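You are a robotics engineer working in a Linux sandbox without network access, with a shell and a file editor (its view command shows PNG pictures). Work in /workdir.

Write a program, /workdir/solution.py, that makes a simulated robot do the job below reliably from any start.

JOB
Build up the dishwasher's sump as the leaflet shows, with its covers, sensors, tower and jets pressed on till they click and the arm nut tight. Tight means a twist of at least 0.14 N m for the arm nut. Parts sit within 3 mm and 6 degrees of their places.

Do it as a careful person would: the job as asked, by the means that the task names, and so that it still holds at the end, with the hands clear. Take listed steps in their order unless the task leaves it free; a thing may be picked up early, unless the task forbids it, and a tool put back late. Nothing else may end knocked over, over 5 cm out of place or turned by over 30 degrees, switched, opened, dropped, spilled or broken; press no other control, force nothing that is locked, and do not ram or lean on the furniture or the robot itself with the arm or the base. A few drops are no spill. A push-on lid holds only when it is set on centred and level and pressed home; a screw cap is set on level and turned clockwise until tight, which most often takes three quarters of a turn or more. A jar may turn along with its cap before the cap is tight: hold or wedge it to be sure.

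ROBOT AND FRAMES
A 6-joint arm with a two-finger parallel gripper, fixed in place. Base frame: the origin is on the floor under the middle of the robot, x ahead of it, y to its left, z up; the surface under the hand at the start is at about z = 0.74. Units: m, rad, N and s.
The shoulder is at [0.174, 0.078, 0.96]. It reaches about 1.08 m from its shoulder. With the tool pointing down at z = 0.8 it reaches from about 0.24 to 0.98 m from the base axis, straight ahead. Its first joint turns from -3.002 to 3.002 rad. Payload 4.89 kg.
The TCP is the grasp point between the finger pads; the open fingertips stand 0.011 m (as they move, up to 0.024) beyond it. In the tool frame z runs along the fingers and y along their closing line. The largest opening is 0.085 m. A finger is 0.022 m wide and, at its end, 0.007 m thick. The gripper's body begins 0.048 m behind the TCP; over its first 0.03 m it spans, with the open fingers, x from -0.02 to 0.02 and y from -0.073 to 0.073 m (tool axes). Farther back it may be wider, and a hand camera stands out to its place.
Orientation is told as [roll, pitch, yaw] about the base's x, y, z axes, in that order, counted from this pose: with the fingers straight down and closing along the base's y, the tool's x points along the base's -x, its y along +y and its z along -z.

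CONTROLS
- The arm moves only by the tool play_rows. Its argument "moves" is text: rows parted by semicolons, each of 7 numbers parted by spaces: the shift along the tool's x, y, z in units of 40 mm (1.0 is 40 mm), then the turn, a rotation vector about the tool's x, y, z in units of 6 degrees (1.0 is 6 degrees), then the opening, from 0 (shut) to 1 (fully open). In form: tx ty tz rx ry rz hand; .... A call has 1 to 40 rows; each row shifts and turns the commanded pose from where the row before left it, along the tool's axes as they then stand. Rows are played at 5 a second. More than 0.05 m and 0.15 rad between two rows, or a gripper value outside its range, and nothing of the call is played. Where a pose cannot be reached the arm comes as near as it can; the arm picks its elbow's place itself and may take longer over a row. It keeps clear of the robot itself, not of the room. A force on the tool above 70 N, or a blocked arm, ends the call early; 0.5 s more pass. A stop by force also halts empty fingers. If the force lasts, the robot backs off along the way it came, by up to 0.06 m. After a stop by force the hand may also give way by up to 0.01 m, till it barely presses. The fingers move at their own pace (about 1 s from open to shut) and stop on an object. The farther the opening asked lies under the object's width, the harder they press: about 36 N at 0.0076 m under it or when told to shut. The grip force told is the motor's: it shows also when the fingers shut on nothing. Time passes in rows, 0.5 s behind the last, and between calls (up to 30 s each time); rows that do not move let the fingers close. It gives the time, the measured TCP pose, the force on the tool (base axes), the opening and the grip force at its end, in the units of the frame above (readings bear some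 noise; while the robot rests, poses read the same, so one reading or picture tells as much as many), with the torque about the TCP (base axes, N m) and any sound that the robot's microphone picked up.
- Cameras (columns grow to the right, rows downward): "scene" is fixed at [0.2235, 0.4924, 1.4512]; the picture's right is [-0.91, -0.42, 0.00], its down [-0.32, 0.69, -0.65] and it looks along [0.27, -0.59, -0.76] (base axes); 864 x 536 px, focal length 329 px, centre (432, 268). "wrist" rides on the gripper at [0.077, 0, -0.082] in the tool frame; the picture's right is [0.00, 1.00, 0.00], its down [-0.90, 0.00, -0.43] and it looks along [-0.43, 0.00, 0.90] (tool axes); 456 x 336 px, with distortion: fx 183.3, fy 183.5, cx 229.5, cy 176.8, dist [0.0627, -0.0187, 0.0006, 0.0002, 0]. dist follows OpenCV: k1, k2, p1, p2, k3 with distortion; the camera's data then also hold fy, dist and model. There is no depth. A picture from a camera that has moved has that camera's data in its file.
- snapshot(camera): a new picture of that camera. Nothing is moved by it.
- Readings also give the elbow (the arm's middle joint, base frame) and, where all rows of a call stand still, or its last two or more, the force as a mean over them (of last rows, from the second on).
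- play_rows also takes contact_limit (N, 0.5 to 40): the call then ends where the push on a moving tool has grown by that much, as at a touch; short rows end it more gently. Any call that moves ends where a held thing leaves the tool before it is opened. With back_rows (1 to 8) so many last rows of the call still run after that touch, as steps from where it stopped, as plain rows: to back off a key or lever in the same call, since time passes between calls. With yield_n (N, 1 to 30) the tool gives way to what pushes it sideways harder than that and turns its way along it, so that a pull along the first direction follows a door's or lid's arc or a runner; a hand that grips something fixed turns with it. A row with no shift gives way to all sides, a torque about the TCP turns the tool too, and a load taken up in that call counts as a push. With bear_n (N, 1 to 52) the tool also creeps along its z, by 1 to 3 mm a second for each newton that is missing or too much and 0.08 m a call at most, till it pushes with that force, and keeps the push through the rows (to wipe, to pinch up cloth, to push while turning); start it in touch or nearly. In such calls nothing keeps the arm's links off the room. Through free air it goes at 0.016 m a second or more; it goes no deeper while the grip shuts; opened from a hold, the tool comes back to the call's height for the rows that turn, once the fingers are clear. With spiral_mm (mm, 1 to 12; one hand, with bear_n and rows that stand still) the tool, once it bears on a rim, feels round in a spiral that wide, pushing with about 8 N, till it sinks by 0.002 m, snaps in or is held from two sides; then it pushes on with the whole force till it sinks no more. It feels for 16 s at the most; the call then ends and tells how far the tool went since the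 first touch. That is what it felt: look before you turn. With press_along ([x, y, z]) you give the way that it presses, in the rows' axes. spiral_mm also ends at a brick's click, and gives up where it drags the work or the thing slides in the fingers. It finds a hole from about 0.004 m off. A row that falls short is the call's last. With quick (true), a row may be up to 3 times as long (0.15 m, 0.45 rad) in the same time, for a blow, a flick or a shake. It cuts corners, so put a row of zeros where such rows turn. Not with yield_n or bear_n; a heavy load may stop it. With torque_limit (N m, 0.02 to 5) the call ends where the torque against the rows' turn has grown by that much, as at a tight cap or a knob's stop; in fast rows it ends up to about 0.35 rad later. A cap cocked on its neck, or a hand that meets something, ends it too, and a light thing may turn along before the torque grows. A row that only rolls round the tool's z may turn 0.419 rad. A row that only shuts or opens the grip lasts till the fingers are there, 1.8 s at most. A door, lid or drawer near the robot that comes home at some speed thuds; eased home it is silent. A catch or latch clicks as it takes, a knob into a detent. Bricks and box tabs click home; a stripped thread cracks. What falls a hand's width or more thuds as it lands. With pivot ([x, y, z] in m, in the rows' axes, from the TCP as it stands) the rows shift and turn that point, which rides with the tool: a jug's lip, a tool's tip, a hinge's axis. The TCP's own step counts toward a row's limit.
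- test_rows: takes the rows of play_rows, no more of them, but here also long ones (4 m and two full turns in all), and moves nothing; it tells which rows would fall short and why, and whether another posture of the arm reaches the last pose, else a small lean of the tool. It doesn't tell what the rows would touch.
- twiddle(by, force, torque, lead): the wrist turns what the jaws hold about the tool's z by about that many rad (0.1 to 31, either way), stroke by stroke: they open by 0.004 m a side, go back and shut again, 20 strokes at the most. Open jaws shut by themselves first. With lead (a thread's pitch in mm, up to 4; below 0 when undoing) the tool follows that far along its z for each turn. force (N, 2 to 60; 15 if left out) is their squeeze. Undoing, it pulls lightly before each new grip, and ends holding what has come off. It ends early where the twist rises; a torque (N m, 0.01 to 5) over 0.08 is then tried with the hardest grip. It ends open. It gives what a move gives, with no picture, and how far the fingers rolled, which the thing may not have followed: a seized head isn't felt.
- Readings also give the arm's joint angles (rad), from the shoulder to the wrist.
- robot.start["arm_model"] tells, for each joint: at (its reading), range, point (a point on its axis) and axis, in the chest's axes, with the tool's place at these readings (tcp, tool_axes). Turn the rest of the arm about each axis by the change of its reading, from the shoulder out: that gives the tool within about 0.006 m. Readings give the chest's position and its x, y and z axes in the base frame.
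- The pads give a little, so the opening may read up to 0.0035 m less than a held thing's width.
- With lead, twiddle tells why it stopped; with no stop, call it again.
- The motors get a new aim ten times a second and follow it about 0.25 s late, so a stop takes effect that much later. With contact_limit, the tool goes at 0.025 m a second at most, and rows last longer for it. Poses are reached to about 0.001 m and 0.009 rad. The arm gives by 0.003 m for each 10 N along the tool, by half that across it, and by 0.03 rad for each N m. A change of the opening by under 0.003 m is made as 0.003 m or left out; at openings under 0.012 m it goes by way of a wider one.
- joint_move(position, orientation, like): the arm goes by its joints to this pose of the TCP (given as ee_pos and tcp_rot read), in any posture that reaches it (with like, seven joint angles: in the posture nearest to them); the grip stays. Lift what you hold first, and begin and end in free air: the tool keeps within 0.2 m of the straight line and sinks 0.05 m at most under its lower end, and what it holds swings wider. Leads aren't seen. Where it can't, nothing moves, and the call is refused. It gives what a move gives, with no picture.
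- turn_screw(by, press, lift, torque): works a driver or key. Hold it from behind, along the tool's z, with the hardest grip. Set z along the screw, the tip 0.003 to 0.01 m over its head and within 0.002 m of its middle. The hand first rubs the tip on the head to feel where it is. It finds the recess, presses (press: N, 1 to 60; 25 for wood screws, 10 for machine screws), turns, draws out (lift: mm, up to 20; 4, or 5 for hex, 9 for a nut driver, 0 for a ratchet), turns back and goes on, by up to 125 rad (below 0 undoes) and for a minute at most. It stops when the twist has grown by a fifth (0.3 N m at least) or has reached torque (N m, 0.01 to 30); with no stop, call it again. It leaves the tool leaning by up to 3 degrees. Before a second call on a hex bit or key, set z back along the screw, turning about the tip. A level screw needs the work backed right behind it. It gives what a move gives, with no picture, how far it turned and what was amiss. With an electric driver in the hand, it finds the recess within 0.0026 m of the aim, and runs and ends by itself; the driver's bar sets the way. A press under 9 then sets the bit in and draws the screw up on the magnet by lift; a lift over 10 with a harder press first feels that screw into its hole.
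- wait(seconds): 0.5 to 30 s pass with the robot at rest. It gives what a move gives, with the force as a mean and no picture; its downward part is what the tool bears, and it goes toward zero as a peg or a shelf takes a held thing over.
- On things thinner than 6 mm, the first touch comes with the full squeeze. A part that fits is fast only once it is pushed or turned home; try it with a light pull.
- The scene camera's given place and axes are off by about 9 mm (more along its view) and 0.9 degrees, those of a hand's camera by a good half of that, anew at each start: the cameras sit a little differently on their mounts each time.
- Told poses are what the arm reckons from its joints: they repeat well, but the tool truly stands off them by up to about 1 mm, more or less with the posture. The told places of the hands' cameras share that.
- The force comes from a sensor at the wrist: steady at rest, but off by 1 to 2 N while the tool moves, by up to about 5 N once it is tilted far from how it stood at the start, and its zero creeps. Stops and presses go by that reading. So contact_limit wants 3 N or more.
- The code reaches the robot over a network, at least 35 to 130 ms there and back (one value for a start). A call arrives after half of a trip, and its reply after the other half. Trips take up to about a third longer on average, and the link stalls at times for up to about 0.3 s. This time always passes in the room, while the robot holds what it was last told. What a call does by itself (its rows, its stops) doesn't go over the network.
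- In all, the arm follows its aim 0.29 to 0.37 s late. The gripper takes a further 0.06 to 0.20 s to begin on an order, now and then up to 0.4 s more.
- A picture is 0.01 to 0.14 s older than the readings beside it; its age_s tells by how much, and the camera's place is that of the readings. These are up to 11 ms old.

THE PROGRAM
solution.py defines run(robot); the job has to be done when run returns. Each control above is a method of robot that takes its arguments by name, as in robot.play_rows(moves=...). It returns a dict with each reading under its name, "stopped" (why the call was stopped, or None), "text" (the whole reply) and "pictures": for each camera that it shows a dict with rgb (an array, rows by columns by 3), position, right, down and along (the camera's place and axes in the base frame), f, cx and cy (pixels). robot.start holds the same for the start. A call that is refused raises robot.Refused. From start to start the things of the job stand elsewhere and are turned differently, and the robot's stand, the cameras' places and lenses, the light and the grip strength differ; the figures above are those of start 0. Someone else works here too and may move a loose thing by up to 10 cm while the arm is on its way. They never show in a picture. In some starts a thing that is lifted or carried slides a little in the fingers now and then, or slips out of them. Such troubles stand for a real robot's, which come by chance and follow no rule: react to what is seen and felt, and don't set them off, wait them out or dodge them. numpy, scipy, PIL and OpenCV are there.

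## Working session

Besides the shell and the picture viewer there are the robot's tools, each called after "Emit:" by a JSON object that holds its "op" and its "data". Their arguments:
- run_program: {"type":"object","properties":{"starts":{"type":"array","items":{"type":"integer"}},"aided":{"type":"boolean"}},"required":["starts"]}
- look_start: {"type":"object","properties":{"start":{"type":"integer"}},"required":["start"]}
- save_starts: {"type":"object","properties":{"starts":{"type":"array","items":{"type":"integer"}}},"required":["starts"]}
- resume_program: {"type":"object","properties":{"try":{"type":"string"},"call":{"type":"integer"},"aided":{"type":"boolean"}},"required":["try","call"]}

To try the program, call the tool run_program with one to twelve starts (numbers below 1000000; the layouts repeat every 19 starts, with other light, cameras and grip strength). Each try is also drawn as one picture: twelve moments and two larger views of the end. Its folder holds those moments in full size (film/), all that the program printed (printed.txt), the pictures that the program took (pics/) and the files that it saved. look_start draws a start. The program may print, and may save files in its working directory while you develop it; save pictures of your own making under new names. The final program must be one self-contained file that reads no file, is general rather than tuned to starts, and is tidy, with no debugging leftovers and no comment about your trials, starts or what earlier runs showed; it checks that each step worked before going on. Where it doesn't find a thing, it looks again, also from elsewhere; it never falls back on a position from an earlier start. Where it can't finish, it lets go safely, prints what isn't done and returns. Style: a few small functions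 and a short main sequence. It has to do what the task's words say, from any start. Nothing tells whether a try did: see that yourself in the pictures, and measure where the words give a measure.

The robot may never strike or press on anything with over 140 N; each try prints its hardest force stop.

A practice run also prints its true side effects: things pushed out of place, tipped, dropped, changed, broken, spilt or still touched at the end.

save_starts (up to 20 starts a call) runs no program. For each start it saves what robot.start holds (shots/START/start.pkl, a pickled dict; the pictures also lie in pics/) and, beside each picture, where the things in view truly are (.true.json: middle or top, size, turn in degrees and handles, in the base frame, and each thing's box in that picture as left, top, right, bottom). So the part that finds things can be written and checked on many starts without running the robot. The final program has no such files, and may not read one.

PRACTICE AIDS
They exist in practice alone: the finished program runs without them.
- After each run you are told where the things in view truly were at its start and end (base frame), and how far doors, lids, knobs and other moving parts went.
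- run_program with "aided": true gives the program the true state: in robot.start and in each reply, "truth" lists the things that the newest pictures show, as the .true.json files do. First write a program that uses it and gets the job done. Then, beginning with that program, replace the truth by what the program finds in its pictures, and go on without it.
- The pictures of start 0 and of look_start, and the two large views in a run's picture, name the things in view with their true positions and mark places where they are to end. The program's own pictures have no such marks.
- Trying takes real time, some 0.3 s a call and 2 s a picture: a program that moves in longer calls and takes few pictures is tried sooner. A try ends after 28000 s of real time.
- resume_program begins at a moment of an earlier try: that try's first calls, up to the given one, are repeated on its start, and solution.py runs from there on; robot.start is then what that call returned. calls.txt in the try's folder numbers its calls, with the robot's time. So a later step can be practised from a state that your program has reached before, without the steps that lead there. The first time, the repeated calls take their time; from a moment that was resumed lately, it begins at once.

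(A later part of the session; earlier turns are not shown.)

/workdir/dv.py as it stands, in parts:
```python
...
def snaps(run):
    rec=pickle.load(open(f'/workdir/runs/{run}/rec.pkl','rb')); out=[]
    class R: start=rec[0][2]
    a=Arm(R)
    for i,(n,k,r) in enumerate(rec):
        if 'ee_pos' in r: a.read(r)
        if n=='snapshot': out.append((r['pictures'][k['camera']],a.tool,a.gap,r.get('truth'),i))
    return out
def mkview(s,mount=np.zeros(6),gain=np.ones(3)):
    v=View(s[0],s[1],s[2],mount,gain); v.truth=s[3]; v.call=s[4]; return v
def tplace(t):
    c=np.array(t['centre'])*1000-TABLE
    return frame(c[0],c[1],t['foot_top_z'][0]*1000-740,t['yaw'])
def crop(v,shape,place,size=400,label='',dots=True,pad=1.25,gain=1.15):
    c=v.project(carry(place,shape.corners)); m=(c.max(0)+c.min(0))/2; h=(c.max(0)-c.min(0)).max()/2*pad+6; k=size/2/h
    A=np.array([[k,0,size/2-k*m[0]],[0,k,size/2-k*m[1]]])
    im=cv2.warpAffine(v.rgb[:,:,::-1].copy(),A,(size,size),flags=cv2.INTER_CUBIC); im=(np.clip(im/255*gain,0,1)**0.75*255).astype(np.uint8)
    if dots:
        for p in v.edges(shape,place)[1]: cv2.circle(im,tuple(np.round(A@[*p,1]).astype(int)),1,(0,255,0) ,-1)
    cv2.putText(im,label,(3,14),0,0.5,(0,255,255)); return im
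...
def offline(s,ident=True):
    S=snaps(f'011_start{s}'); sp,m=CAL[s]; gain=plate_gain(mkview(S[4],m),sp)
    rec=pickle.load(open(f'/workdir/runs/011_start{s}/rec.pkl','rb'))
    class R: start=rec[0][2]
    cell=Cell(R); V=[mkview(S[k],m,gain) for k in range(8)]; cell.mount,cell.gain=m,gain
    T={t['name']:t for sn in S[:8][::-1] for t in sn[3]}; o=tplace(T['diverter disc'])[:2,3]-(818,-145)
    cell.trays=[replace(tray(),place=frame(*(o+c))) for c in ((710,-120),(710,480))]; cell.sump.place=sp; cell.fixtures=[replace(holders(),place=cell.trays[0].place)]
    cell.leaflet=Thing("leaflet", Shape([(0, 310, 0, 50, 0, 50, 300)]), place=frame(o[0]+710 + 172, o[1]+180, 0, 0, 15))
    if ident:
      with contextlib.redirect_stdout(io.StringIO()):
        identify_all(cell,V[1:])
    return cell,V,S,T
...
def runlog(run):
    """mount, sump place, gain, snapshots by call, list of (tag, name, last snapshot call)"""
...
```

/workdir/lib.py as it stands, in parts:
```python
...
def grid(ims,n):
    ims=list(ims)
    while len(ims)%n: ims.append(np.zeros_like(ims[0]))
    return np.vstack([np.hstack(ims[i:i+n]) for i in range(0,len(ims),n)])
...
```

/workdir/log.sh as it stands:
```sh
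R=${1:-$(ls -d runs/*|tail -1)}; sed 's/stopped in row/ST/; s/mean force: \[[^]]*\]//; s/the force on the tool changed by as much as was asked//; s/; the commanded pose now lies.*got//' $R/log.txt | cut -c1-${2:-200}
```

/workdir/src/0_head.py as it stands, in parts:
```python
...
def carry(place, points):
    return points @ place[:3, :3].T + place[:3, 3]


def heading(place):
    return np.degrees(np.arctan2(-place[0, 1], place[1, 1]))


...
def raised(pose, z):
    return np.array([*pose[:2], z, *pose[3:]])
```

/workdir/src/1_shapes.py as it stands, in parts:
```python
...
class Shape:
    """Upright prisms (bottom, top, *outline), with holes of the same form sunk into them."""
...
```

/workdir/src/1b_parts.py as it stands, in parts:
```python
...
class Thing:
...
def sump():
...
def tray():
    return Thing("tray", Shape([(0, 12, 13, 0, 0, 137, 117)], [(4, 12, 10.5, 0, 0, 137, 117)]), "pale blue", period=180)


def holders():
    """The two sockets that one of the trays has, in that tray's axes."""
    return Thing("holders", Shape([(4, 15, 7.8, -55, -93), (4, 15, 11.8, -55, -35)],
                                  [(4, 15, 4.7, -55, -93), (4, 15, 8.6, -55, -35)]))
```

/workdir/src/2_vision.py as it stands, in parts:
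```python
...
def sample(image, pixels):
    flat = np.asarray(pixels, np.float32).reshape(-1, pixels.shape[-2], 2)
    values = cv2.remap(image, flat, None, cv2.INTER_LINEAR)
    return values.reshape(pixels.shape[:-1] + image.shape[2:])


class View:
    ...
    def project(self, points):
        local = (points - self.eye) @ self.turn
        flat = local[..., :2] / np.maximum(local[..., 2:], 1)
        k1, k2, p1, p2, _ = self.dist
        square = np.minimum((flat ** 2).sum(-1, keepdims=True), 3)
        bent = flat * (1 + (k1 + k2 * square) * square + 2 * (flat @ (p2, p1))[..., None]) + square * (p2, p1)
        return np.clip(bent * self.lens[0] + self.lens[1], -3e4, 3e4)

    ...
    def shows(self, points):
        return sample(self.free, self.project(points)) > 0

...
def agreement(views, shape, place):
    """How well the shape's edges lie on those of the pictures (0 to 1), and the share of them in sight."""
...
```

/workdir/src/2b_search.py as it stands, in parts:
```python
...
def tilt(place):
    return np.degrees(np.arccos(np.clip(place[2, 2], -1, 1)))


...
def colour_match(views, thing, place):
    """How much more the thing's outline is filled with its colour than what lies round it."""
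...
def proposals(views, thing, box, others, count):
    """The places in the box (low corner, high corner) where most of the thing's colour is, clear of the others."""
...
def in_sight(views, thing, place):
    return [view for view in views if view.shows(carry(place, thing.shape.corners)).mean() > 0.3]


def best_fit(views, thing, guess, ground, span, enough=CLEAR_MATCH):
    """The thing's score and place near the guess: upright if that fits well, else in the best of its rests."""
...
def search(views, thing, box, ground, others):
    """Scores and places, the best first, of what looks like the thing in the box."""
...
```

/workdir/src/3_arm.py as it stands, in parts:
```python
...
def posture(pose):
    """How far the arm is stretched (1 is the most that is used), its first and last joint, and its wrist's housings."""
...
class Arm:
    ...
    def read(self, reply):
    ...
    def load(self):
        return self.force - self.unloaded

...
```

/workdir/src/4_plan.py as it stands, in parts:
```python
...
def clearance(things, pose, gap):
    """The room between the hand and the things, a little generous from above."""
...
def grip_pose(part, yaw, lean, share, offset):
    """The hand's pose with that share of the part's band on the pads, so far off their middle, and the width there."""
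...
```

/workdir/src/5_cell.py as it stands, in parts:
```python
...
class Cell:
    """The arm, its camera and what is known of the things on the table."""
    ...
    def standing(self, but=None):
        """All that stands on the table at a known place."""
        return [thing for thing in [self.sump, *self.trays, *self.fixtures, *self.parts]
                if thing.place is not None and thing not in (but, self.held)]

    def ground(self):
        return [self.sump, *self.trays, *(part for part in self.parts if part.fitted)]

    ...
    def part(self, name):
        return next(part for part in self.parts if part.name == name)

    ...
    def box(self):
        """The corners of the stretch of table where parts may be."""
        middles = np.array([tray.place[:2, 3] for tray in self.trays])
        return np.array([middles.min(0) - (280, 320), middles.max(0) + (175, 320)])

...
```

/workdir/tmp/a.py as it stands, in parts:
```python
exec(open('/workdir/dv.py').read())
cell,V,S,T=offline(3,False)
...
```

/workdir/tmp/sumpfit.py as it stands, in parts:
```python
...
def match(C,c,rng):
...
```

```bash
cd /workdir; python - <<'E'
import pickle,re,numpy as np
for s in (0,2,6,12,16):
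    rec=pickle.load(open(f'runs/019_start{s}/rec.pkl','rb')); txt=open(f'runs/019_start{s}/log.txt').read()
    i0=max(i for i,(n,k,r) in enumerate(rec) if 'torque_limit' in k)
    out=[];last=None
    for i in range(i0,len(rec)):
        T={t['name']:t for t in rec[i][2].get('truth') or []}
        if all(n in T for n in ('spray tower','short spray arm','arm nut')):
            v=(T['spray tower']['yaw'],T['short spray arm']['yaw'],(T['arm nut']['yaw']-T['spray tower']['yaw'])%360)
            if v!=last: out.append('%d:%d/%d/%d'%(i,*v)); last=v
    print(s,' '.join(out))
E
cat > tmp/st.py <<'E'
exec(open('/workdir/dv.py').read())
def load_cell(run,call=None):
    ST=pickle.load(open(f'/workdir/runs/{run}/states.pkl','rb')); st=ST[call if call else max(ST)] if not call or call in ST else ST[max(k for k in ST if k<=call)]
    class R: start=pickle.load(open('/workdir/shots/0/start.pkl','rb'))
    c=Cell(R); c.mount,c.gain,c.sump.place=st['mount'],st['gain'],st['sump']
    c.trays=[replace(tray(),place=p) for p in st['trays']]; c.fixtures=[replace(holders(),place=p) for p in st['fixtures']]
    c.leaflet=Thing('leaflet',Shape(st['leaflet'][1]),place=st['leaflet'][0])
    for p in c.parts: p.place,p.fitted=st['parts'][p.name]
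    return c
E
ls shots shots/0; ./log.sh runs/014_start7 150 | sed -n '/grip fine filter/,$p' | grep -v "^   #" | head -40; grep -v "^   #" runs/015_start4/log.txt | tail -8 | cut -c1-200
```

```text
0 191:123/127/28 196:122/127/29 240:122/93/29 299:117/89/29 300:112/84/29 301:107/79/29 302:102/75/28 303:97/70/29 304:92/65/29 305:87/61/29 306:82/56/28
2 194:-145/85/24 253:-150/81/24 254:-155/76/24 255:-160/72/24 256:-165/67/24 257:-170/62/24 258:-175/58/24 259:-180/53/24 260:175/48/24
6 204:96/132/359 263:60/158/359
12 
16 
shots:
0
1
10
11
12
13
14
15
16
17
18
2
3
4
5
6
7
8
9

shots/0:
pics
start.pkl
  grip fine filter [766.8 490.8  60.1 -75.    0. ] 71 True [730. 181.  76. -72.   0.] [ 0.   0.  56.1]
  hold fine filter 0.41 0.45 [-1.6  0.   1.1] 0.7 0.0
  sump 0.53 [-0.3 -0. ] 0.1
  lowered fine filter (0, 0) 5 32.7
  lowered fine filter (0, 0) 8 0.6
  seated fine filter 0.46 [ 1.2 -1.  -0. ] False
  close flat screen 0.3 [825.9  52.1  13. ] -0.3 180 shift [6.4 0.6 0. ]
  identify flat screen []
  identify flat screen [(0.33, [823.0, 51.0, 13.0], 180)]
  close flat screen 0.3 [826.  52.  13.] 179.7 180 shift [2.8 0.7 0. ]
  identify flat screen []
  identify flat screen [(0.34, [823.0, 51.0, 13.0], 180)]
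  close flat screen 0.31 [826.  52.  13.] -0.3 180 shift [ 2.9  0.9 -0. ]
flat screen: the hand has no room to take it
  close flat screen 0.31 [826.4  52.   13. ] 179.8 180 shift [0.3 0.  0. ]
flat screen: the hand has no room to take it
  close flat screen 0.3 [826.1  52.   13. ] 179.7 180 shift [-0.3 -0.1  0. ]
  identify flat screen []
  identify flat screen [(0.32, [823.0, 51.0, 13.0], 180)]
  close flat screen 0.3 [826.   52.2  13. ] 179.7 180 shift [ 2.5  0.8 -0. ]
flat screen: the hand has no room to take it
  close flat screen 0.29 [826.5  52.2  13. ] 179.7 180 shift [0.5 0.  0. ]
  identify flat screen []
  identify flat screen [(0.33, [823.0, 51.0, 13.0], 180)]
  close flat screen 0.3 [826.1  52.1  13. ] 179.7 180 shift [2.7 0.8 0. ]
  identify flat screen []
  identify flat screen [(0.34, [823.0, 52.0, 13.0], 180)]
  close flat screen 0.3 [825.9  52.   13. ] -0.2 180 shift [ 2.6  0.4 -0. ]
flat screen: the hand has no room to take it
  close flat screen 0.3 [826.3  52.1  13. ] 179.7 180 shift [0.4 0.1 0. ]
  identify flat screen []
  identify flat screen [(0.33, [823.0, 52.0, 13.0], 180)]
  close flat screen 0.3 [826.   52.3  13. ] -0.3 180 shift [ 2.7  0.7 -0. ]
  identify flat screen []
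  identify flat screen [(0.33, [823.0, 51.0, 13.0], 180)]
  close flat screen 0.29 [826.2  52.   13. ] 179.8 180 shift [3.  0.7 0. ]
  identify flat screen []
  identify flat screen [(0.34, [823.0, 51.0, 13.0], 180)]
  close flat screen 0.3 [825.9  52.1  13. ] 179.7 180 shift [2.6 0.7 0. ]
  identify flat screen []
    _run(spy)
    ~~~~^^^^^
  File "solution.py", line 1449, in run
    install(cell, cell.part(name))
    ~~~~~~~^^^^^^^^^^^^^^^^^^^^^^^
  File "solution.py", line 1376, in install
    raise Failure(f"the {part.name} could not be fitted")
<run_path>.Failure: the spray arm could not be fitted
```

```bash
cd /workdir; python - <<'E'
import glob,re,numpy as np,collections
I=collections.defaultdict(dict);C=collections.defaultdict(dict)
for f in sorted(glob.glob('/workdir/runs/01[4-9]*/log.txt')):
    run=f.split('/')[-2]; s=int(run[9:]); seen=set(); first=True
    for l in open(f):
        k=re.match(r'  close ([a-z ]+?) ([\d.]+) ',l)
        if k:
            first=False
            if k.group(1) not in seen: C[k.group(1)].setdefault(s,float(k.group(2))); seen.add(k.group(1))
        k=re.match(r'  identify ([a-z ]+?) \[\(([\d.]+), \[.*?\], (\d+)\)',l)
        if k and first: I[k.group(1)][s]=k.group(2)+('T'+k.group(3) if k.group(3)!='0' else '')
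for n in I: print('%-15s'%n,' '.join(f'{s}:{I[n][s][1:]}/{str(C[n].get(s,""))[1:]}' for s in sorted(I[n])))
E
grep -v "^   #" runs/015_start4/log.txt | grep -A8 "close spray arm" | head -12 | cut -c1-200
```

```text
spray arm       0:.7/.76 1:.68/.74 2:.69/.75 4:.69/.73 5:.67/.73 6:.65/.72 7:.67/.73 8:.69/ 9:.69/.74 10:.67/.75 11:.67/.73 12:.67/.75 16:.67/.73
flat screen     0:.62/.56 1:.56/.59 2:.6/.46 4:.62/.53 5:.58/.56 6:.58/.51 7:.3T180/.3 8:.59/.45 9:.6/.57 10:.59/.55 11:.56/.59 12:.6/.55 16:.62/
spray tower     0:.53/.53 1:.55/.58 2:.54/.53 4:.56/.6 5:.54/.56 6:.53/.55 7:.5/.62 8:.5/.54 9:.56/.61 10:.49/.65 11:.52/.6 12:.59/.66 16:.54/.58
fine filter     0:.66/.6 1:.62/.58 2:.69/.61 4:.57/.65 5:.61/.58 6:.58/.61 7:.45/.56 8:.63/.58 9:.57/.53 10:.61/.59 11:.56/.61 12:.55/.52 16:.64/
coarse filter   0:.64/.78 1:.62/.7 2:.67/.73 4:.62/.67 5:.58/.77 6:.58/.65 7:.67/ 8:.59/ 9:.65/.7 10:.68/ 11:.62/.66 12:.68/.78 16:.55/
diverter disc   0:.68/.74 1:.67/.76 2:.68/.75 4:.69/.66 5:.65/.57 6:.68/.7 7:.67/.67 8:.64/.69 9:.65/.54 10:.71/.77 11:.67/.72 12:.73/.75 16:.65/
drain cover     0:.77/.71 1:.8/.76 2:.77/.69 4:.78/.74 5:.75/.73 6:.74/.67 7:.77/.66 8:.76/.7 9:.78/.69 10:.78/.75 11:.79/.76 12:.82/.75 16:.77/
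flood float     0:.78/.75 1:.8/.77 2:.8/.77 4:.76/.76 5:.77/.76 6:.78/.76 7:.8/.76 8:.8/.0 9:.77/.75 10:.81/.77 11:.79/.77 12:.79/.76 16:.76/
valve cap       0:.65/.53 1:.62/.0 2:.65/.71 4:.63/.52 5:.6/.57 6:.61/.58 7:.73/.69 8:.66/.58 9:.56/.49 10:.64/.51 11:.68/.56 12:.64/.57 16:.65/
arm nut         0:.69/.62 1:.72/.45 2:.7/.65 4:.64/.63 5:.64/.37 6:.62/.57 7:.64/.63 8:.63/ 9:.64/.61 10:.76/.65 11:.63/.58 12:.55/.64 16:.64/.6
drain rotor     0:.62/.67 1:.59/.66 2:.6/.63 4:.59/.0 5:.62/.64 6:.63/.65 7:.6/.61 8:.59/.6 9:.56/.0 10:.57/.67 11:.59/.63 12:.63/.68 16:.63/
arm bearing     0:.74/.74 1:.76/.76 2:.76/.75 4:.75/.73 5:.72/.73 6:.67/.64 7:.76/.73 8:.78/ 9:.65/.7 10:.75/.76 11:.78/.75 12:.78/.73 16:.76/.75
soil sensor     0:.67/.43 1:.75/.66 2:.6/.65 4:.69/.66 5:.69/.46 6:.71/.66 7:.78/.58 8:.63/.7 9:.64/.59 10:.65/.7 11:.65/.63 12:.69/.59 16:.71/
diverter gear   0:.57/.53 1:.53/.59 2:.54/.59 4:.56/.51 5:.59/.42 6:.58/.43 7:.57/.59 8:.59/.6 9:.59/.5 10:.58/.6 11:.54/.56 12:.61/.54 16:.59/
check valve     0:.76/.74 1:.69/.7 2:.75/.72 4:.78/.74 5:.72/.72 6:.67/.72 7:.7/.75 8:.69/.73 9:.72/.72 10:.72/.74 11:.72/.71 12:.69/.75 16:.75/
float stop      0:.57/.59 1:.57/.58 2:.6/.61 4:.64/.52 5:.56/.51 6:.61/.52 7:.6/.35 8:.54/.56 9:.63/.53 10:.53/.45 11:.53/.54 12:.6/.57 16:.58/
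first end jet   0:.7/.66 1:.76/.64 2:.68/.57 4:.7/ 5:.69/ 6:.73/.69 7:.76/.7 8:.69/ 9:.74/.7 10:.69/ 11:.75/.64 12:.73/.65 16:.71/.66
second end jet  0:.68/.61 1:.65/ 2:.65/.61 4:.68/ 5:.69/ 6:.65/.71 7:.7/.65 8:.68/ 9:.72/ 10:.69/ 11:.66/ 12:.72/.7 16:.68/.0
heat probe      0:.44T90/.52 1:.5T90/.47 2:.6T90/.51 4:.53T90/.57 5:.54T90/.54 6:.41T90/.51 7:.49T90/.48 8:.52T90/.54 9:.51T90/.53 10:.51T90/.59 11:.51T90/.49 12:.57T90/.51 16:.56T90/
  close spray arm 0.63 [709.9 768.3   4. ] 180.0 0 shift [0.1 0.4 0. ]
spray arm: the hand has no room to take it
  close spray arm 0.65 [709.9 768.    4. ] -0.0 0 shift [-0.  -0.3  0. ]
spray arm: the hand has no room to take it
  close spray arm 0.65 [710.2 768.2   4. ] -0.0 0 shift [ 0.3  0.2 -0. ]
spray arm: the hand has no room to take it
  close spray arm 0.65 [709.7 768.    4. ] -0.0 0 shift [-0.4 -0.2  0. ]
spray arm: the hand has no room to take it
  close spray arm 0.65 [710.3 768.4   4. ] 180.0 0 shift [ 0.5  0.4 -0. ]
spray arm: the hand has no room to take it
  close spray arm 0.65 [709.9 768.1   4. ] -180.0 0 shift [-0.4 -0.3 -0. ]
spray arm: the hand has no room to take it
```

```bash
cd /workdir; cat > tmp/a.py <<'E'
exec(open('/workdir/tmp/st.py').read())
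run='019_start7'
c=load_cell(run); S=snaps(run)
V=[mkview(s,c.mount,c.gain) for s in S[:11]]
T=[t for s in S[:11] for t in s[3] if t['name']=='flat screen'][0]; print(T, c.gain, c.part('flat screen').place)
P=PARTS['flat screen']; pl=tplace(T); ims=[]
for v in V:
    if v.shows(carry(pl,P.shape.corners)).mean()>0.5:
        ims.append(crop(v,P.shape,pl,380,str(v.call),dots=False)); print(v.call,agreement([v],P.shape,pl),colour_match([v],P,pl))
        last=v
ims.append(crop(last,P.shape,pl,380,'',dots=True))
cv2.imwrite('/workdir/tmp/a.jpg',grid(ims,3))
E
python tmp/a.py
```

```text
{'name': 'flat screen', 'centre': [0.855, 0.44, 0.758], 'size': [0.15, 0.086, 0.013], 'yaw': -90.0, 'tilt': 0, 'foot_top_z': [0.752, 0.765]} [0.99 1.01 1.  ] None
2 (np.float64(0.31082757686273327), 1.0) 0.6203241653049618
12 (np.float64(0.3341664661258858), 1.0) 0.437434849369147
14 (np.float64(0.32085396071425204), 0.9845559845559846) 0.3823897478457376
16 (np.float64(0.2661823130903882), 0.7198443579766537) 0.4764832980993675
```

View /workdir/tmp/a.jpg

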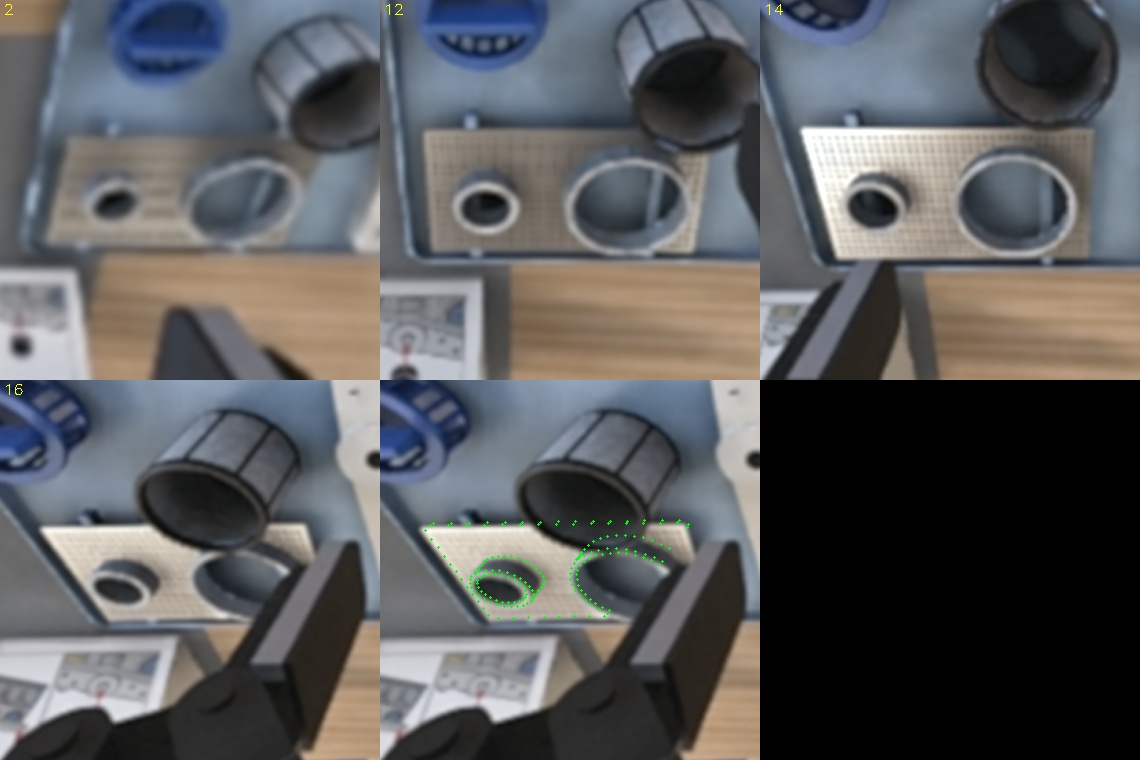

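```bash
cd /workdir; cat > tmp/a.py <<'E'
exec(open('/workdir/tmp/st.py').read())
run='019_start7'
c=load_cell(run); S=snaps(run); print([s[4] for s in S[:12]])
V=[mkview(s,c.mount,c.gain) for s in S[5:11]]
T=[t for s in S[:11] for t in s[3] if t['name']=='flat screen'][0]
P=c.part('flat screen'); pl=tplace(T)
print([t.place[:2,3] for t in c.trays])
others=[c.part('spray arm')]
print([ (p[:2,3],heading(p)) for p in proposals(V,P,c.box(),others,8)])
print([(s,p[:3,3],heading(p),tilt(p)) for s,p in search(V,P,c.box(),c.ground(),others)])
s,p=best_fit(V,P,pl,c.ground(),22); print(s,p[:3,3],heading(p),tilt(p))
sight=in_sight(V,P,pl); print(len(sight), agreement(sight,P.shape,p), colour_match(sight,P,p))
for v in sight:
    px=v.project(carry(pl,np.array([(x,y,2.) for x in (10,14,68) for y in (-30,-25,25,30)])))
    print(np.round([np.median(sample(t.astype(np.float32),px)) for t in v.tones],3))
E
python tmp/a.py; grep "identify flat" runs/019_start7/log.txt
```

```text
[2, 4, 6, 8, 10, 12, 14, 16, 18, 20, 22, 24]
[array([ 759.89, -120.98]), array([760.61, 478.9 ])]
[(array([654.89, 254.02]), np.float64(0.0)), (array([829.89,  59.02]), np.float64(0.0)), (array([624.89, 149.02]), np.float64(0.0)), (array([824.89, 299.02]), np.float64(0.0)), (array([834.89, 584.02]), np.float64(0.0)), (array([864.89, 439.02]), np.float64(84.0)), (array([914.89, -50.98]), np.float64(0.0)), (array([734.89, 579.02]), np.float64(0.0))]
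[(np.float64(0.27634528687632864), array([848.39,  51.97,  13.  ]), np.float64(179.85671022966335), np.float64(179.99999914622634)), (np.float64(0.26840312114812415), array([823.73, 308.55,  13.  ]), np.float64(-179.87037144383746), np.float64(179.99999879258172)), (np.float64(0.2586141870101113), array([675.86, 268.54,  28.  ]), np.float64(-0.1287927142306652), np.float64(0.0)), (np.float64(0.2062127978447501), array([639.6 , 135.59,  20.  ]), np.float64(1.6725686499684873), np.float64(0.0))]
0.5193435801087058 [856.25 437.89  12.  ] -89.94202852788354 1.4787793334710982e-06
3 (np.float64(0.5688997508013618), 1.0) 0.4741041876362202
[ 0.05 -0.01  0.81]
[ 0.04 -0.02  1.4 ]
[ 0.04 -0.02  1.17]
  identify flat screen []
  identify flat screen []
```

```bash
cd /workdir; cat > tmp/a.py <<'E'
exec(open('/workdir/tmp/st.py').read())
c=load_cell('015_start4'); P=c.part('spray arm'); print(P.place[:3,3],[t.place[:2,3] for t in c.trays],c.sump.place[:2,3],heading(c.sump.place))
th=c.standing(P)+[c.leaflet]
for yaw in (0,15,180,195):
  for lean in range(-60,61,10):
    pose,w=grip_pose(P,yaw,lean,1,0)
    print(yaw,lean,'%.3f'%posture(pose)[0],'%.3f'%posture(raised(pose,pose[2]+60))[0],'j%.0f'%posture(pose)[2],'c%.1f'%clearance(th+[P],pose,50),end=' | ') if posture(pose)[0]<1.06 else 0
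  print()
E
python tmp/a.py; python - <<'E'
import json,glob
for s in range(19):
    T=json.load(open(glob.glob(f'/workdir/shots/{s}/pics/*scene.true.json')[0]))
    T=T if isinstance(T,list) else T.get('things',T)
    print(s,[(t['name'][:9],round(t['centre'][0]*1000),round(t['centre'][1]*1000),t['yaw']) for t in T if t['name'] in('short spray arm','flat screen','dishwasher sump')])
E
```

```text
[709.93 768.05   4.  ] [array([709.72,  79.87]), array([709.63, 679.95])] [628.32 383.96] -92.79623504602965
0 -60 1.014 1.003 j33 c-28.3 | 0 -50 1.006 1.000 j38 c-22.7 | 0 -40 1.012 1.010 j42 c-5.1 | 0 -30 1.028 1.029 j43 c0.7 | 0 -20 1.053 1.056 j44 c0.8 | 
15 -60 0.973 0.961 j19 c-28.3 | 15 -50 0.970 0.962 j23 c-16.7 | 15 -40 0.980 0.976 j26 c-3.0 | 15 -30 1.002 1.002 j27 c-2.6 | 15 -20 1.034 1.037 j28 c-1.2 | 
180 20 1.053 1.056 j-136 c0.8 | 180 30 1.028 1.029 j-137 c0.7 | 180 40 1.012 1.010 j-138 c-0.3 | 180 50 1.006 1.000 j-142 c-1.0 | 180 60 1.014 1.003 j-147 c-17.0 | 
195 20 1.034 1.037 j-152 c-1.2 | 195 30 1.002 1.002 j-153 c-2.6 | 195 40 0.980 0.976 j-154 c-3.0 | 195 50 0.970 0.962 j-157 c-2.4 | 195 60 0.973 0.961 j-161 c-20.1 | 
0 [('dishwashe', 648, 182, -87.0), ('flat scre', 805, 440, -90.0), ('short spr', 710, 568, 0.0)]
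1 [('dishwashe', 742, 284, -85.0), ('flat scre', 905, 540, -90.0), ('short spr', 810, 668, 0.0)]
2 [('dishwashe', 656, 188, -95.0), ('flat scre', 802, 445, -89.0), ('short spr', 705, 572, 1.0)]
3 [('dishwashe', 697, 241, -86.0), ('flat scre', 855, 490, -90.0), ('short spr', 760, 618, 0.0)]
4 [('dishwashe', 628, 384, -93.0), ('flat scre', 805, 640, -90.0), ('short spr', 710, 768, 0.0)]
5 [('dishwashe', 668, 274, -86.0), ('flat scre', 805, 540, -90.0), ('short spr', 710, 668, 0.0)]
6 [('dishwashe', 668, 279, 12.0), ('flat scre', 855, 540, -90.0), ('short spr', 760, 668, 0.0)]
7 [('dishwashe', 655, 197, 168.0), ('flat scre', 855, 440, -90.0), ('short spr', 760, 568, 0.0)]
8 [('dishwashe', 682, 179, -94.0), ('flat scre', 855, 440, -90.0), ('short spr', 760, 568, 0.0)]
9 [('dishwashe', 746, 180, 91.0), ('flat scre', 895, 440, -90.0), ('short spr', 800, 568, 0.0)]
10 [('dishwashe', 670, 330, -90.0), ('flat scre', 805, 590, -90.0), ('short spr', 710, 718, 0.0)]
11 [('dishwashe', 675, 335, -98.0), ('flat scre', 855, 590, -90.0), ('short spr', 760, 718, 0.0)]
12 [('dishwashe', 660, 327, -87.0), ('flat scre', 805, 590, -90.0), ('short spr', 710, 718, 0.0)]
13 [('dishwashe', 648, 277, -90.0), ('flat scre', 805, 540, -90.0), ('short spr', 710, 668, 0.0)]
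14 [('dishwashe', 640, 229, -99.0), ('flat scre', 805, 490, -90.0), ('short spr', 710, 618, 0.0)]
15 [('dishwashe', 669, 290, -89.0), ('flat scre', 855, 540, -90.0), ('short spr', 760, 668, 0.0)]
16 [('dishwashe', 717, 336, -90.0), ('flat scre', 855, 590, -90.0), ('short spr', 760, 718, 0.0)]
17 [('dishwashe', 635, 285, -86.0), ('flat scre', 805, 540, -90.0), ('short spr', 710, 668, 0.0)]
18 [('dishwashe', 699, 335, -83.0), ('flat scre', 855, 590, -90.0), ('short spr', 760, 718, 0.0)]
```

```bash
cd /workdir; ./log.sh runs/015_start11 170 | grep -E -A7 "grip arm bearing" | cut -c1-150; ./log.sh runs/014_start9 170 | grep -E -A4 "grip arm bearing" | cut -c1-150 | head -6;  ./log.sh runs/014_start4 190 | grep -E -B12 -A8 "#146 " | cut -c1-190; grep -h "grip spray arm" runs/01[4-9]*/log.txt | awk '{print $4,$5,$6,$7,$8,$9}' | sort | uniq | awk 'NR%3==0' | tr '\n' ';'
```

```text
  grip arm bearing [666.1 629.   29.1 -30.    0. ] 39 True [674. 335. 113. -23.   0.] [ 0.   0.  25.1]
   #85 t138 w446 play n1  p(666.0 629.0 45.5) y-30 l0 F[-0.3, -0.3, 0.5] T0.010 g38.9/0 
   #86 t140 w450 play n5 {'contact_limit': 6} p(666.6 629.3 30.0) y-30 l0 F[0.1, 0.0, 0.7] T0.030 g38.9/0 
   #87 t141 w458 play n1  p(666.7 629.6 32.7) y-30 l0 F[0.2, -0.3, 1.5] T0.020 g19.9/0 ST 1: the held thing left the tool; the commanded pose is now t
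arm bearing: it slipped out of the fingers
   #88 t142 w462 play n1  p(666.7 629.6 32.6) y-30 l0 F[0.0, -0.1, 0.8] T0.020 g26.0/0 
   #89 t144 w466 play n4  p(666.9 629.4 61.9) y-30 l0 F[0.0, -0.2, 0.2] T0.000 g26.0/0 
   #90 t147 w473 play n12  p(666.1 629.3 44.9) y-0 l0 F[0.0, -0.3, 0.6] T0.020 g44.8/0 
--
  grip arm bearing [666.6 629.6  29.1   0.    0. ] 39 True [674. 335. 113.   7.   0.] [ 0.   0.  25.1]
   #92 t148 w476 play n1  p(666.1 629.2 45.0) y-0 l0 F[0.1, -0.3, 0.8] T0.010 g38.9/0 
   #93 t150 w481 play n5 {'contact_limit': 6} p(667.1 629.6 29.3) y-0 l0 F[0.3, -0.4, 0.7] T0.020 g38.9/0 
   #94 t151 w487 play n1  p(667.1 629.6 29.5) y-0 l0 F[0.3, -0.4, 0.8] T0.020 g25.2/20 
   #95 t155 w500 play n15  p(674.4 334.8 157.9) y7 l-0 F[-0.1, 0.2, 0.3] T0.030 g25.2/20 
   #96 snapshot
  hold arm bearing 0.32 0.35 [-0.6 -0.   0.5] 0.7 0.0
  sump 0.53 [-0.  -0.1] 0.01
  grip arm bearing [836.5 377.4  29.1 -75.    0. ] 39 True [745. 180. 113. -74.   0.] [ 0.   0.  25.1]
   #225 t413 w1822 play n1  p(836.8 378.1 46.7) y-75 l0 F[0.2, 0.1, 0.8] T0.000 g38.8/0 
   #226 t415 w1834 play n6 {'contact_limit': 6} p(837.6 377.6 34.3) y-75 l0 F[-0.3, 0.3, 1.2] T-0.020 g38.8/0 ST 6: ; the commanded pose now lies on t
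   #227 t416 w1849 play n3 {'contact_limit': 8} p(837.9 377.7 33.8) y-75 l0 F[0.5, 0.0, 8.5] T-0.010 g39.2/2 
   #228 t418 w1863 play n1  p(840.0 378.3 35.7) y-75 l0 F[5.6, 2.4, 9.9] T-0.040 g19.9/4 
--
  lowered heat probe (0, 0) 12 4.2
   #136 t232 w1091 play n3  p(568.3 429.6 58.8) y-63 l51 F[-1.8, -0.3, 13.7] T0.230 g14.4/38 
   #137 t233 w1099 play n3  p(568.3 429.3 57.7) y-63 l51 F[-4.0, -0.6, 23.0] T0.310 g14.4/38 
   #138 t234 w1108 play n3  p(567.9 429.7 58.0) y-63 l50 F[2.9, 1.7, 3.9] T0.120 g14.4/38 
   #139 t236 w1114 play n1  p(566.9 429.7 56.7) y-63 l50 F[1.4, 0.3, 0.6] T0.190 g20.9/0 
   #140 t237 w1119 play n5  p(567.2 429.7 93.8) y-63 l50 F[1.6, 0.0, 0.4] T0.190 g20.9/0 
   #141 snapshot
  seated heat probe 0.58 [ 0.7  0.4 -0. ] False
   #142 t240 w1127 play n9  p(559.0 446.9 88.0) y-63 l0 F[0.1, -0.1, -0.2] T0.010 g0.0/31 
   #143 t242 w1135 play n6 {'contact_limit': 5.0} p(559.2 447.3 77.8) y-63 l-0 F[0.9, 0.2, 1.4] T-0.010 g0.0/28 ST 6: ; the commanded pose now lies on the ro
   #144 t243 w1144 play n3  p(559.2 447.3 77.7) y-63 l-0 F[-1.4, -0.9, 11.1] T0.000 g0.0/28 
   #145 t245 w1152 play n3  p(559.6 447.5 77.5) y-63 l-0 F[-1.8, -0.4, 21.2] T0.000 g0.0/28 
   #146 t246 w1158 play n3  p(559.7 447.3 74.2) y-63 l-0 F[-0.1, 0.5, 0.1] T0.000 g0.0/30 heard: snap | stops so far: 1, the hardest at 70 N | ST 3: the force on the tool passed its limit at
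  pushed heat probe -0.1 True
   #147 t247 w1163 play n2  p(559.0 447.2 84.7) y-63 l-0 F[0.1, 0.1, -0.4] T-0.020 g0.0/30 stops so far: 1, the hardest at 70 N
   #148 t251 w1175 play n18  p(697.5 -2.1 66.3) y-60 l0 F[-0.4, 0.5, 0.2] T0.020 g44.5/0 stops so far: 1, the hardest at 70 N
   #149 snapshot
  close soil sensor 0.66 [698.6  -2.    4. ] -0.0 0 shift [0.7 0.1 0. ]
  grip soil sensor [698.6  -2.   41.9 -60.    0. ] 36 True [556. 382.  59. -63.   0.] [ 0.   0.  37.9]
   #150 t253 w1180 play n1  p(697.5 -2.1 66.3) y-60 l0 F[-0.4, 0.4, 0.1] T0.020 g36.5/0 stops so far: 1, the hardest at 70 N
   #151 t255 w1186 play n7 {'contact_limit': 6} p(698.6 -1.9 42.0) y-60 l0 F[0.2, -0.1, 0.0] T0.000 g36.5/0 stops so far: 1, the hardest at 70 N
[ 707.1 717.1 35.8 -164.9 20.;[ 755.3 716.6 28.3 -165. 30.;[ 798. 668.1 30.8 -180. 40.;[476.4 699.5 24.7 -74.6 0. ];[706.1 571.6 28.7 -14.2 0. ];[707.7 666.8 32.4 -0.1 -10. ];[707.9 668.4 28.5 -0.2 -10. ];[708.4 668.5 28.5 -0. -10. ];[709.4 569. 28.7 0. 0. ];[746.2 718.1 30.8 180. 40. ];[753.1 668. 34.6 -0.1 -20. ];[754.1 667.8 34.6 -0.1 -20. ];[761.2 567.4 32.7 -0.1 0. ];[797.8 668. 30.8 180. 40. ];
```

```bash
cd /workdir; ./log.sh runs/018_start9 170 | sed -n '/grip arm bearing/,/grip spray arm/p' | grep -v snapshot | cut -c1-160 | head -50
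```

```text
  grip arm bearing [837.6 377.8  29.1   0.    0. ] 32 True [745. 181. 113.   1.   0.] [ 0.   0.  25.1]
   #50 t96 w340 play n1  p(837.4 377.0 44.4) y0 l-0 F[1.2, -1.5, 3.2] T0.010 g32.9/0 
   #51 t97 w349 play n5 {'contact_limit': 6} p(837.6 377.3 42.9) y0 l-0 F[0.8, -1.2, 2.1] T-0.010 g32.9/0 ST 4: ; the commanded pose now lies on the ro
   #52 t99 w357 play n5 {'contact_limit': 8} p(838.2 377.9 41.7) y0 l-0 F[3.0, 0.4, 2.4] T0.010 g32.9/1 ST 4: ; the commanded pose now lies on the ro
arm bearing: the fingers met something on the way down
   #53 t100 w363 play n1  p(836.6 378.2 41.7) y0 l0 F[1.1, -0.7, 2.4] T0.010 g39.9/0 
   #54 t101 w371 play n4  p(836.1 378.1 70.6) y0 l0 F[-0.5, 0.0, -0.8] T0.010 g39.5/0 
   #55 t107 w385 play n14  p(836.8 377.8 44.9) y-45 l-0 F[0.1, 0.1, 0.1] T0.000 g45.5/0 
  close arm bearing 0.71 [836.4 377.4   4. ] -0.0 0 shift [-1.2 -0.4  0. ]
  grip arm bearing [836.4 377.4  29.1 -45.    0. ] 32 True [745. 181. 113. -44.   0.] [ 0.   0.  25.1]
   #57 t110 w394 play n1  p(836.8 377.8 45.0) y-45 l-0 F[0.3, 0.0, 0.1] T0.010 g32.5/0 
   #58 t112 w400 play n5 {'contact_limit': 6} p(836.4 377.9 37.0) y-45 l-0 F[0.4, -0.2, 4.2] T-0.010 g32.5/1 ST 5: ; the commanded pose now lies on the ro
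   #59 t113 w407 play n3 {'contact_limit': 8} p(836.9 377.7 36.9) y-45 l-0 F[-0.3, 0.2, 1.7] T0.010 g32.5/0 ST 3: ; the commanded pose now lies on the ro
arm bearing: the fingers met something on the way down
   #60 t114 w414 play n1  p(835.9 377.2 36.6) y-45 l-0 F[0.1, 0.0, 0.0] T0.000 g38.5/0 
   #61 t116 w419 play n4  p(835.4 377.3 66.0) y-45 l-0 F[-0.3, -0.2, -0.1] T-0.010 g38.5/0 
   #62 t120 w431 play n11  p(835.9 377.3 56.8) y-75 l-0 F[0.2, -0.1, 0.3] T0.010 g45.5/0 
  close arm bearing 0.72 [836.4 377.6   4. ] -0.0 0 shift [-0.   0.2  0. ]
  grip arm bearing [836.4 377.6  29.1 -75.    0. ] 32 True [745. 181. 113. -74.   0.] [ 0.   0.  25.1]
   #64 t123 w440 play n1  p(835.9 377.2 56.7) y-75 l-0 F[-0.2, -0.3, 0.4] T0.000 g32.5/0 
   #65 t125 w451 play n8 {'contact_limit': 6} p(836.2 377.3 37.1) y-75 l-0 F[0.0, 0.1, 1.2] T-0.020 g32.5/0 ST 8: ; the commanded pose now lies on the ro
   #66 t127 w461 play n3 {'contact_limit': 8} p(836.7 377.5 36.9) y-75 l-0 F[0.3, -0.2, 2.4] T-0.010 g32.5/0 ST 3: ; the commanded pose now lies on the ro
arm bearing: the fingers met something on the way down
   #67 t128 w469 play n1  p(835.5 377.6 36.5) y-75 l-0 F[-0.2, -0.3, 0.4] T0.000 g38.5/0 
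   #68 t129 w475 play n4  p(835.4 377.5 66.4) y-75 l-0 F[-0.3, 0.1, -0.5] T0.000 g38.5/0 
   #69 t133 w489 play n11  p(835.7 377.5 56.4) y-105 l-0 F[-0.1, -0.3, 0.1] T0.010 g45.5/0 
  close arm bearing 0.69 [836.5 377.3   4. ] -0.0 0 shift [ 0.1 -0.2  0. ]
  grip arm bearing [ 836.5  377.3   29.1 -105.     0. ] 32 True [ 745.  181.  113. -104.    0.] [ 0.   0.  25.1]
   #71 t136 w498 play n1  p(835.7 377.5 56.5) y-105 l-0 F[0.0, 0.0, 0.0] T0.010 g31.5/0 
   #72 t138 w507 play n8 {'contact_limit': 6} p(837.0 377.4 37.1) y-105 l-0 F[-0.7, 0.2, 0.7] T0.000 g31.5/1 ST 8: ; the commanded pose now lies on the ro
   #73 t140 w515 play n3 {'contact_limit': 8} p(836.5 377.2 36.9) y-105 l0 F[0.7, 0.1, 0.6] T0.010 g31.5/0 ST 3: ; the commanded pose now lies on the ro
arm bearing: the fingers met something on the way down
   #74 t141 w522 play n1  p(836.4 377.2 36.3) y-105 l0 F[0.2, -0.4, 1.2] T0.020 g37.4/0 
   #75 t142 w528 play n4  p(836.0 377.0 65.5) y-105 l0 F[-0.3, 0.1, -0.2] T0.000 g37.4/0 
   #76 t146 w537 play n11  p(836.2 377.6 56.5) y-135 l0 F[0.0, -0.5, -0.3] T0.010 g45.5/0 
  close arm bearing 0.61 [836.4 377.5   4. ] -0.0 0 shift [-0.1  0.2  0. ]
  grip arm bearing [ 836.4  377.5   29.1 -135.     0. ] 32 True [ 745.  181.  113. -134.    0.] [ 0.  -0.  25.1]
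   #78 t148 w544 play n1  p(836.2 377.5 56.7) y-135 l0 F[-0.4, -0.7, 0.0] T0.010 g31.5/0 
   #79 t150 w554 play n8 {'contact_limit': 6} p(836.6 377.3 31.0) y-135 l0 F[-0.4, -0.5, 2.0] T-0.020 g31.5/0 ST 8: ; the commanded pose now lies on the ro
   #80 t151 w562 play n1  p(837.1 376.4 34.1) y-135 l0 F[0.9, -0.4, 1.6] T0.000 g15.0/0 stops so far: 1, the hardest at 70 N | ST 1: the force on the tool passe
arm bearing: the fingers did not get hold of it
   #81 t152 w568 play n1  p(837.2 376.4 33.9) y-135 l0 F[0.4, -1.3, 3.3] T0.000 g19.9/0 stops so far: 1, the hardest at 70 N
   #82 t154 w574 play n4  p(836.5 377.5 62.4) y-135 l0 F[-0.3, 0.3, -0.5] T0.010 g19.9/0 stops so far: 1, the hardest at 70 N
   #83 t160 w591 play n25  p(836.5 377.9 44.3) y-0 l-0 F[-0.2, 0.0, 0.5] T0.020 g44.8/0 stops so far: 1, the hardest at 70 N
  close arm bearing 0.67 [830.2 380.7   4. ] -0.0 0 shift [-6.2  3.2  0. ]
   #85 t163 w601 play n9  p(830.3 380.7 44.5) y-0 l-0 F[0.1, 0.7, -0.3] T0.020 g44.8/0 stops so far: 1, the hardest at 70 N
  close arm bearing 0.66 [830.4 380.6   4. ] -0.0 0 shift [ 0.2 -0.1  0. ]
  grip arm bearing [830.4 380.6  29.1   0.    0. ] 32 True [745. 181. 113.   1.   0.] [ 0.   0.  25.1]
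   #87 t165 w607 play n1  p(830.3 380.7 44.6) y-0 l-0 F[0.1, 0.7, 0.1] T0.030 g31.8/0 stops so far: 1, the hardest at 70 N
   #88 t167 w612 play n5 {'contact_limit': 6} p(830.4 380.4 29.0) y-0 l-0 F[0.1, 0.4, 0.2] T0.030 g31.8/0 stops so far: 1, the hardest at 70 N
```

```bash
cd /workdir; cat > tmp/a.py <<'E'
exec(open('/workdir/tmp/st.py').read())
ims=[]
for run in ('014_start12','014_start2','014_start5'):
    m,sp,gain,S,ev=runlog(run); c=load_cell(run); t=max(c.trays,key=lambda t:t.place[1,3])
    calls=[k for tag,n,k in ev if tag=='close' and n in('coarse filter','arm bearing','spray arm','arm nut')]
    xs,ys=np.meshgrid(np.arange(20,160,0.4),np.arange(-130,50,0.4),indexing='ij')
    G=np.stack([xs+t.place[0,3],ys+t.place[1,3],np.full_like(xs,12)],-1)
    best=max((mkview(S[k],m,gain) for k in calls),key=lambda v:v.shows(G[::10,::10]).mean())
    im=sample(best.rgb,best.project(G))[::-1,::-1,::-1].clip(0,255).astype(np.uint8).copy()
    for x in range(20,160,20): cv2.putText(im,str(x),(0,int((160-x)/0.4)),0,0.4,(0,255,255)); cv2.line(im,(0,int((160-x)/0.4)),(30,int((160-x)/0.4)),(0,255,255))
    for y in range(-120,50,20): cv2.putText(im,str(y),(int((50-y)/0.4),12),0,0.4,(0,255,255)); cv2.line(im,(int((50-y)/0.4),0),(int((50-y)/0.4),25),(0,255,255))
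    ims.append(im); print(heading(c.fixtures[0].place), c.fixtures[0].place[:2,3], t.place[:2,3])
cv2.imwrite('/workdir/tmp/a.jpg',grid(ims,3))
E
python tmp/a.py
```

```text
-0.027391996400130722 [710.51  29.51] [710.21 630.11]
-0.04532500772435302 [ 710.84 -120.69] [707.03 483.33]
-0.07017685109491777 [711.08 -20.39] [710.83 580.6 ]
```

View /workdir/tmp/a.jpg

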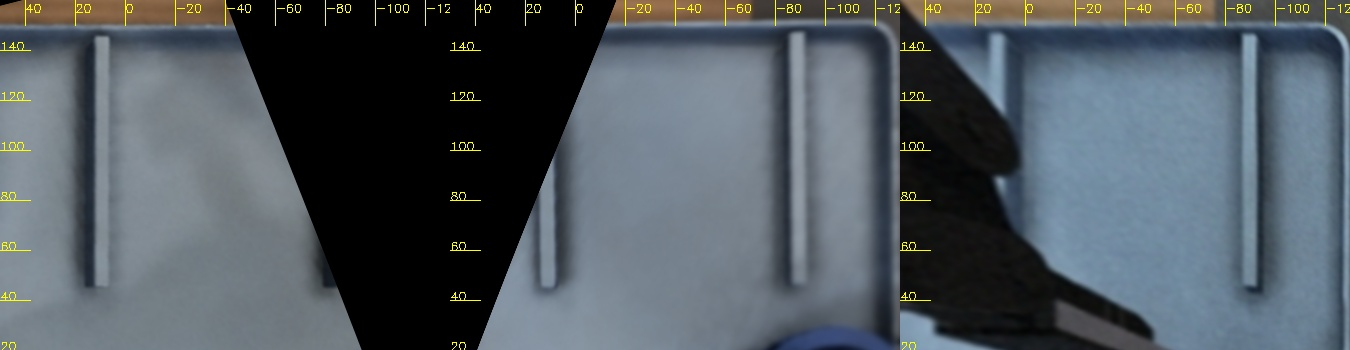

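```bash
cd /workdir; cat > tmp/a.py <<'E'
exec(open('/workdir/tmp/st.py').read())
P=PARTS['flat screen']
for run in ('019_start0','019_start1','019_start2','015_start4','019_start5','019_start6','019_start7','018_start9','015_start10','018_start11','019_start12','019_start16'):
    c=load_cell(run); S=snaps(run)[5:11]
    T=[t for s in S for t in s[3] if t['name']=='flat screen'][0]; pl=tplace(T); out=[]
    for s in S:
        v=mkview(s,c.mount,c.gain)
        pts=carry(pl,np.array([(x,y,2.) for x in (10,14,68) for y in (-30,-25,25,30)]))
        if v.shows(pts).mean()>0.7:
            out.append(np.round([np.median(sample(t.astype(np.float32),v.project(pts))) for t in v.tones],3).tolist())
    v=mkview(S[0],c.mount,c.gain); t=max(c.trays,key=lambda t:t.place[1,3]).place
    w=[np.round([np.median(sample(tn.astype(np.float32),v.project(carry(t,np.array([(x,y,z) for x in xs for y in ys]))))) for tn in v.tones],3).tolist() for xs,ys,z in (((-60,0,60),(150,160,170),0.),((-130,-100,-70),(-110,-90,-70),4.))]
    print(run[4:],np.round(out,2).tolist(),'wood/tray',np.round(w,2).tolist())
E
python tmp/a.py
```

```text
start0 [[0.05, -0.0, 0.82], [-0.01, -0.01, 1.49]] wood/tray [[0.13, -0.0, 0.95], [-0.1, 0.0, 1.15]]
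start1 [[0.05, -0.0, 0.88], [0.03, -0.0, 1.11], [0.0, -0.0, 0.63]] wood/tray [[-0.01, 0.0, 0.61], [-0.01, -0.0, 0.27]]
start2 [[0.04, -0.01, 0.84], [0.0, -0.01, 1.5], [-0.01, -0.01, 1.36]] wood/tray [[-0.01, 0.0, 0.61], [-0.01, 0.01, 0.56]]
start4 [[0.04, -0.01, 0.75], [0.04, -0.01, 0.98]] wood/tray [[-0.01, 0.0, 0.64], [0.0, -0.0, 0.22]]
start5 [[0.04, -0.0, 0.81], [0.01, -0.01, 1.54], [0.02, -0.01, 1.25]] wood/tray [[-0.01, -0.0, 0.71], [-0.0, 0.01, 0.25]]
start6 [[0.04, -0.01, 0.83], [0.03, -0.0, 1.18], [0.02, -0.01, 0.98]] wood/tray [[-0.01, 0.0, 0.69], [0.02, -0.0, 0.24]]
start7 [[0.05, -0.01, 0.81], [0.04, -0.02, 1.4], [0.04, -0.02, 1.17]] wood/tray [[0.0, -0.0, 0.72], [-0.05, 0.0, 0.31]]
start9 [[0.05, -0.01, 0.81], [0.02, -0.01, 1.08], [0.01, -0.01, 1.04]] wood/tray [[0.13, -0.02, 1.02], [-0.09, -0.0, 1.12]]
start10 [[0.05, -0.0, 0.8], [0.03, -0.0, 1.18], [0.02, 0.0, 0.94]] wood/tray [[-0.01, -0.0, 0.57], [-0.01, 0.0, 0.74]]
start11 [[0.04, -0.01, 0.85], [0.03, -0.01, 1.09], [0.02, 0.0, 0.67]] wood/tray [[0.14, -0.01, 0.93], [-0.1, 0.0, 1.1]]
start12 [[0.05, -0.01, 0.71], [0.04, -0.01, 1.09]] wood/tray [[0.14, -0.0, 0.92], [-0.09, -0.0, 1.13]]
start16 [[0.05, -0.01, 0.78], [0.03, -0.01, 1.05], [0.01, -0.01, 0.98]] wood/tray [[-0.01, -0.0, 0.54], [0.01, -0.0, 0.2]]
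```

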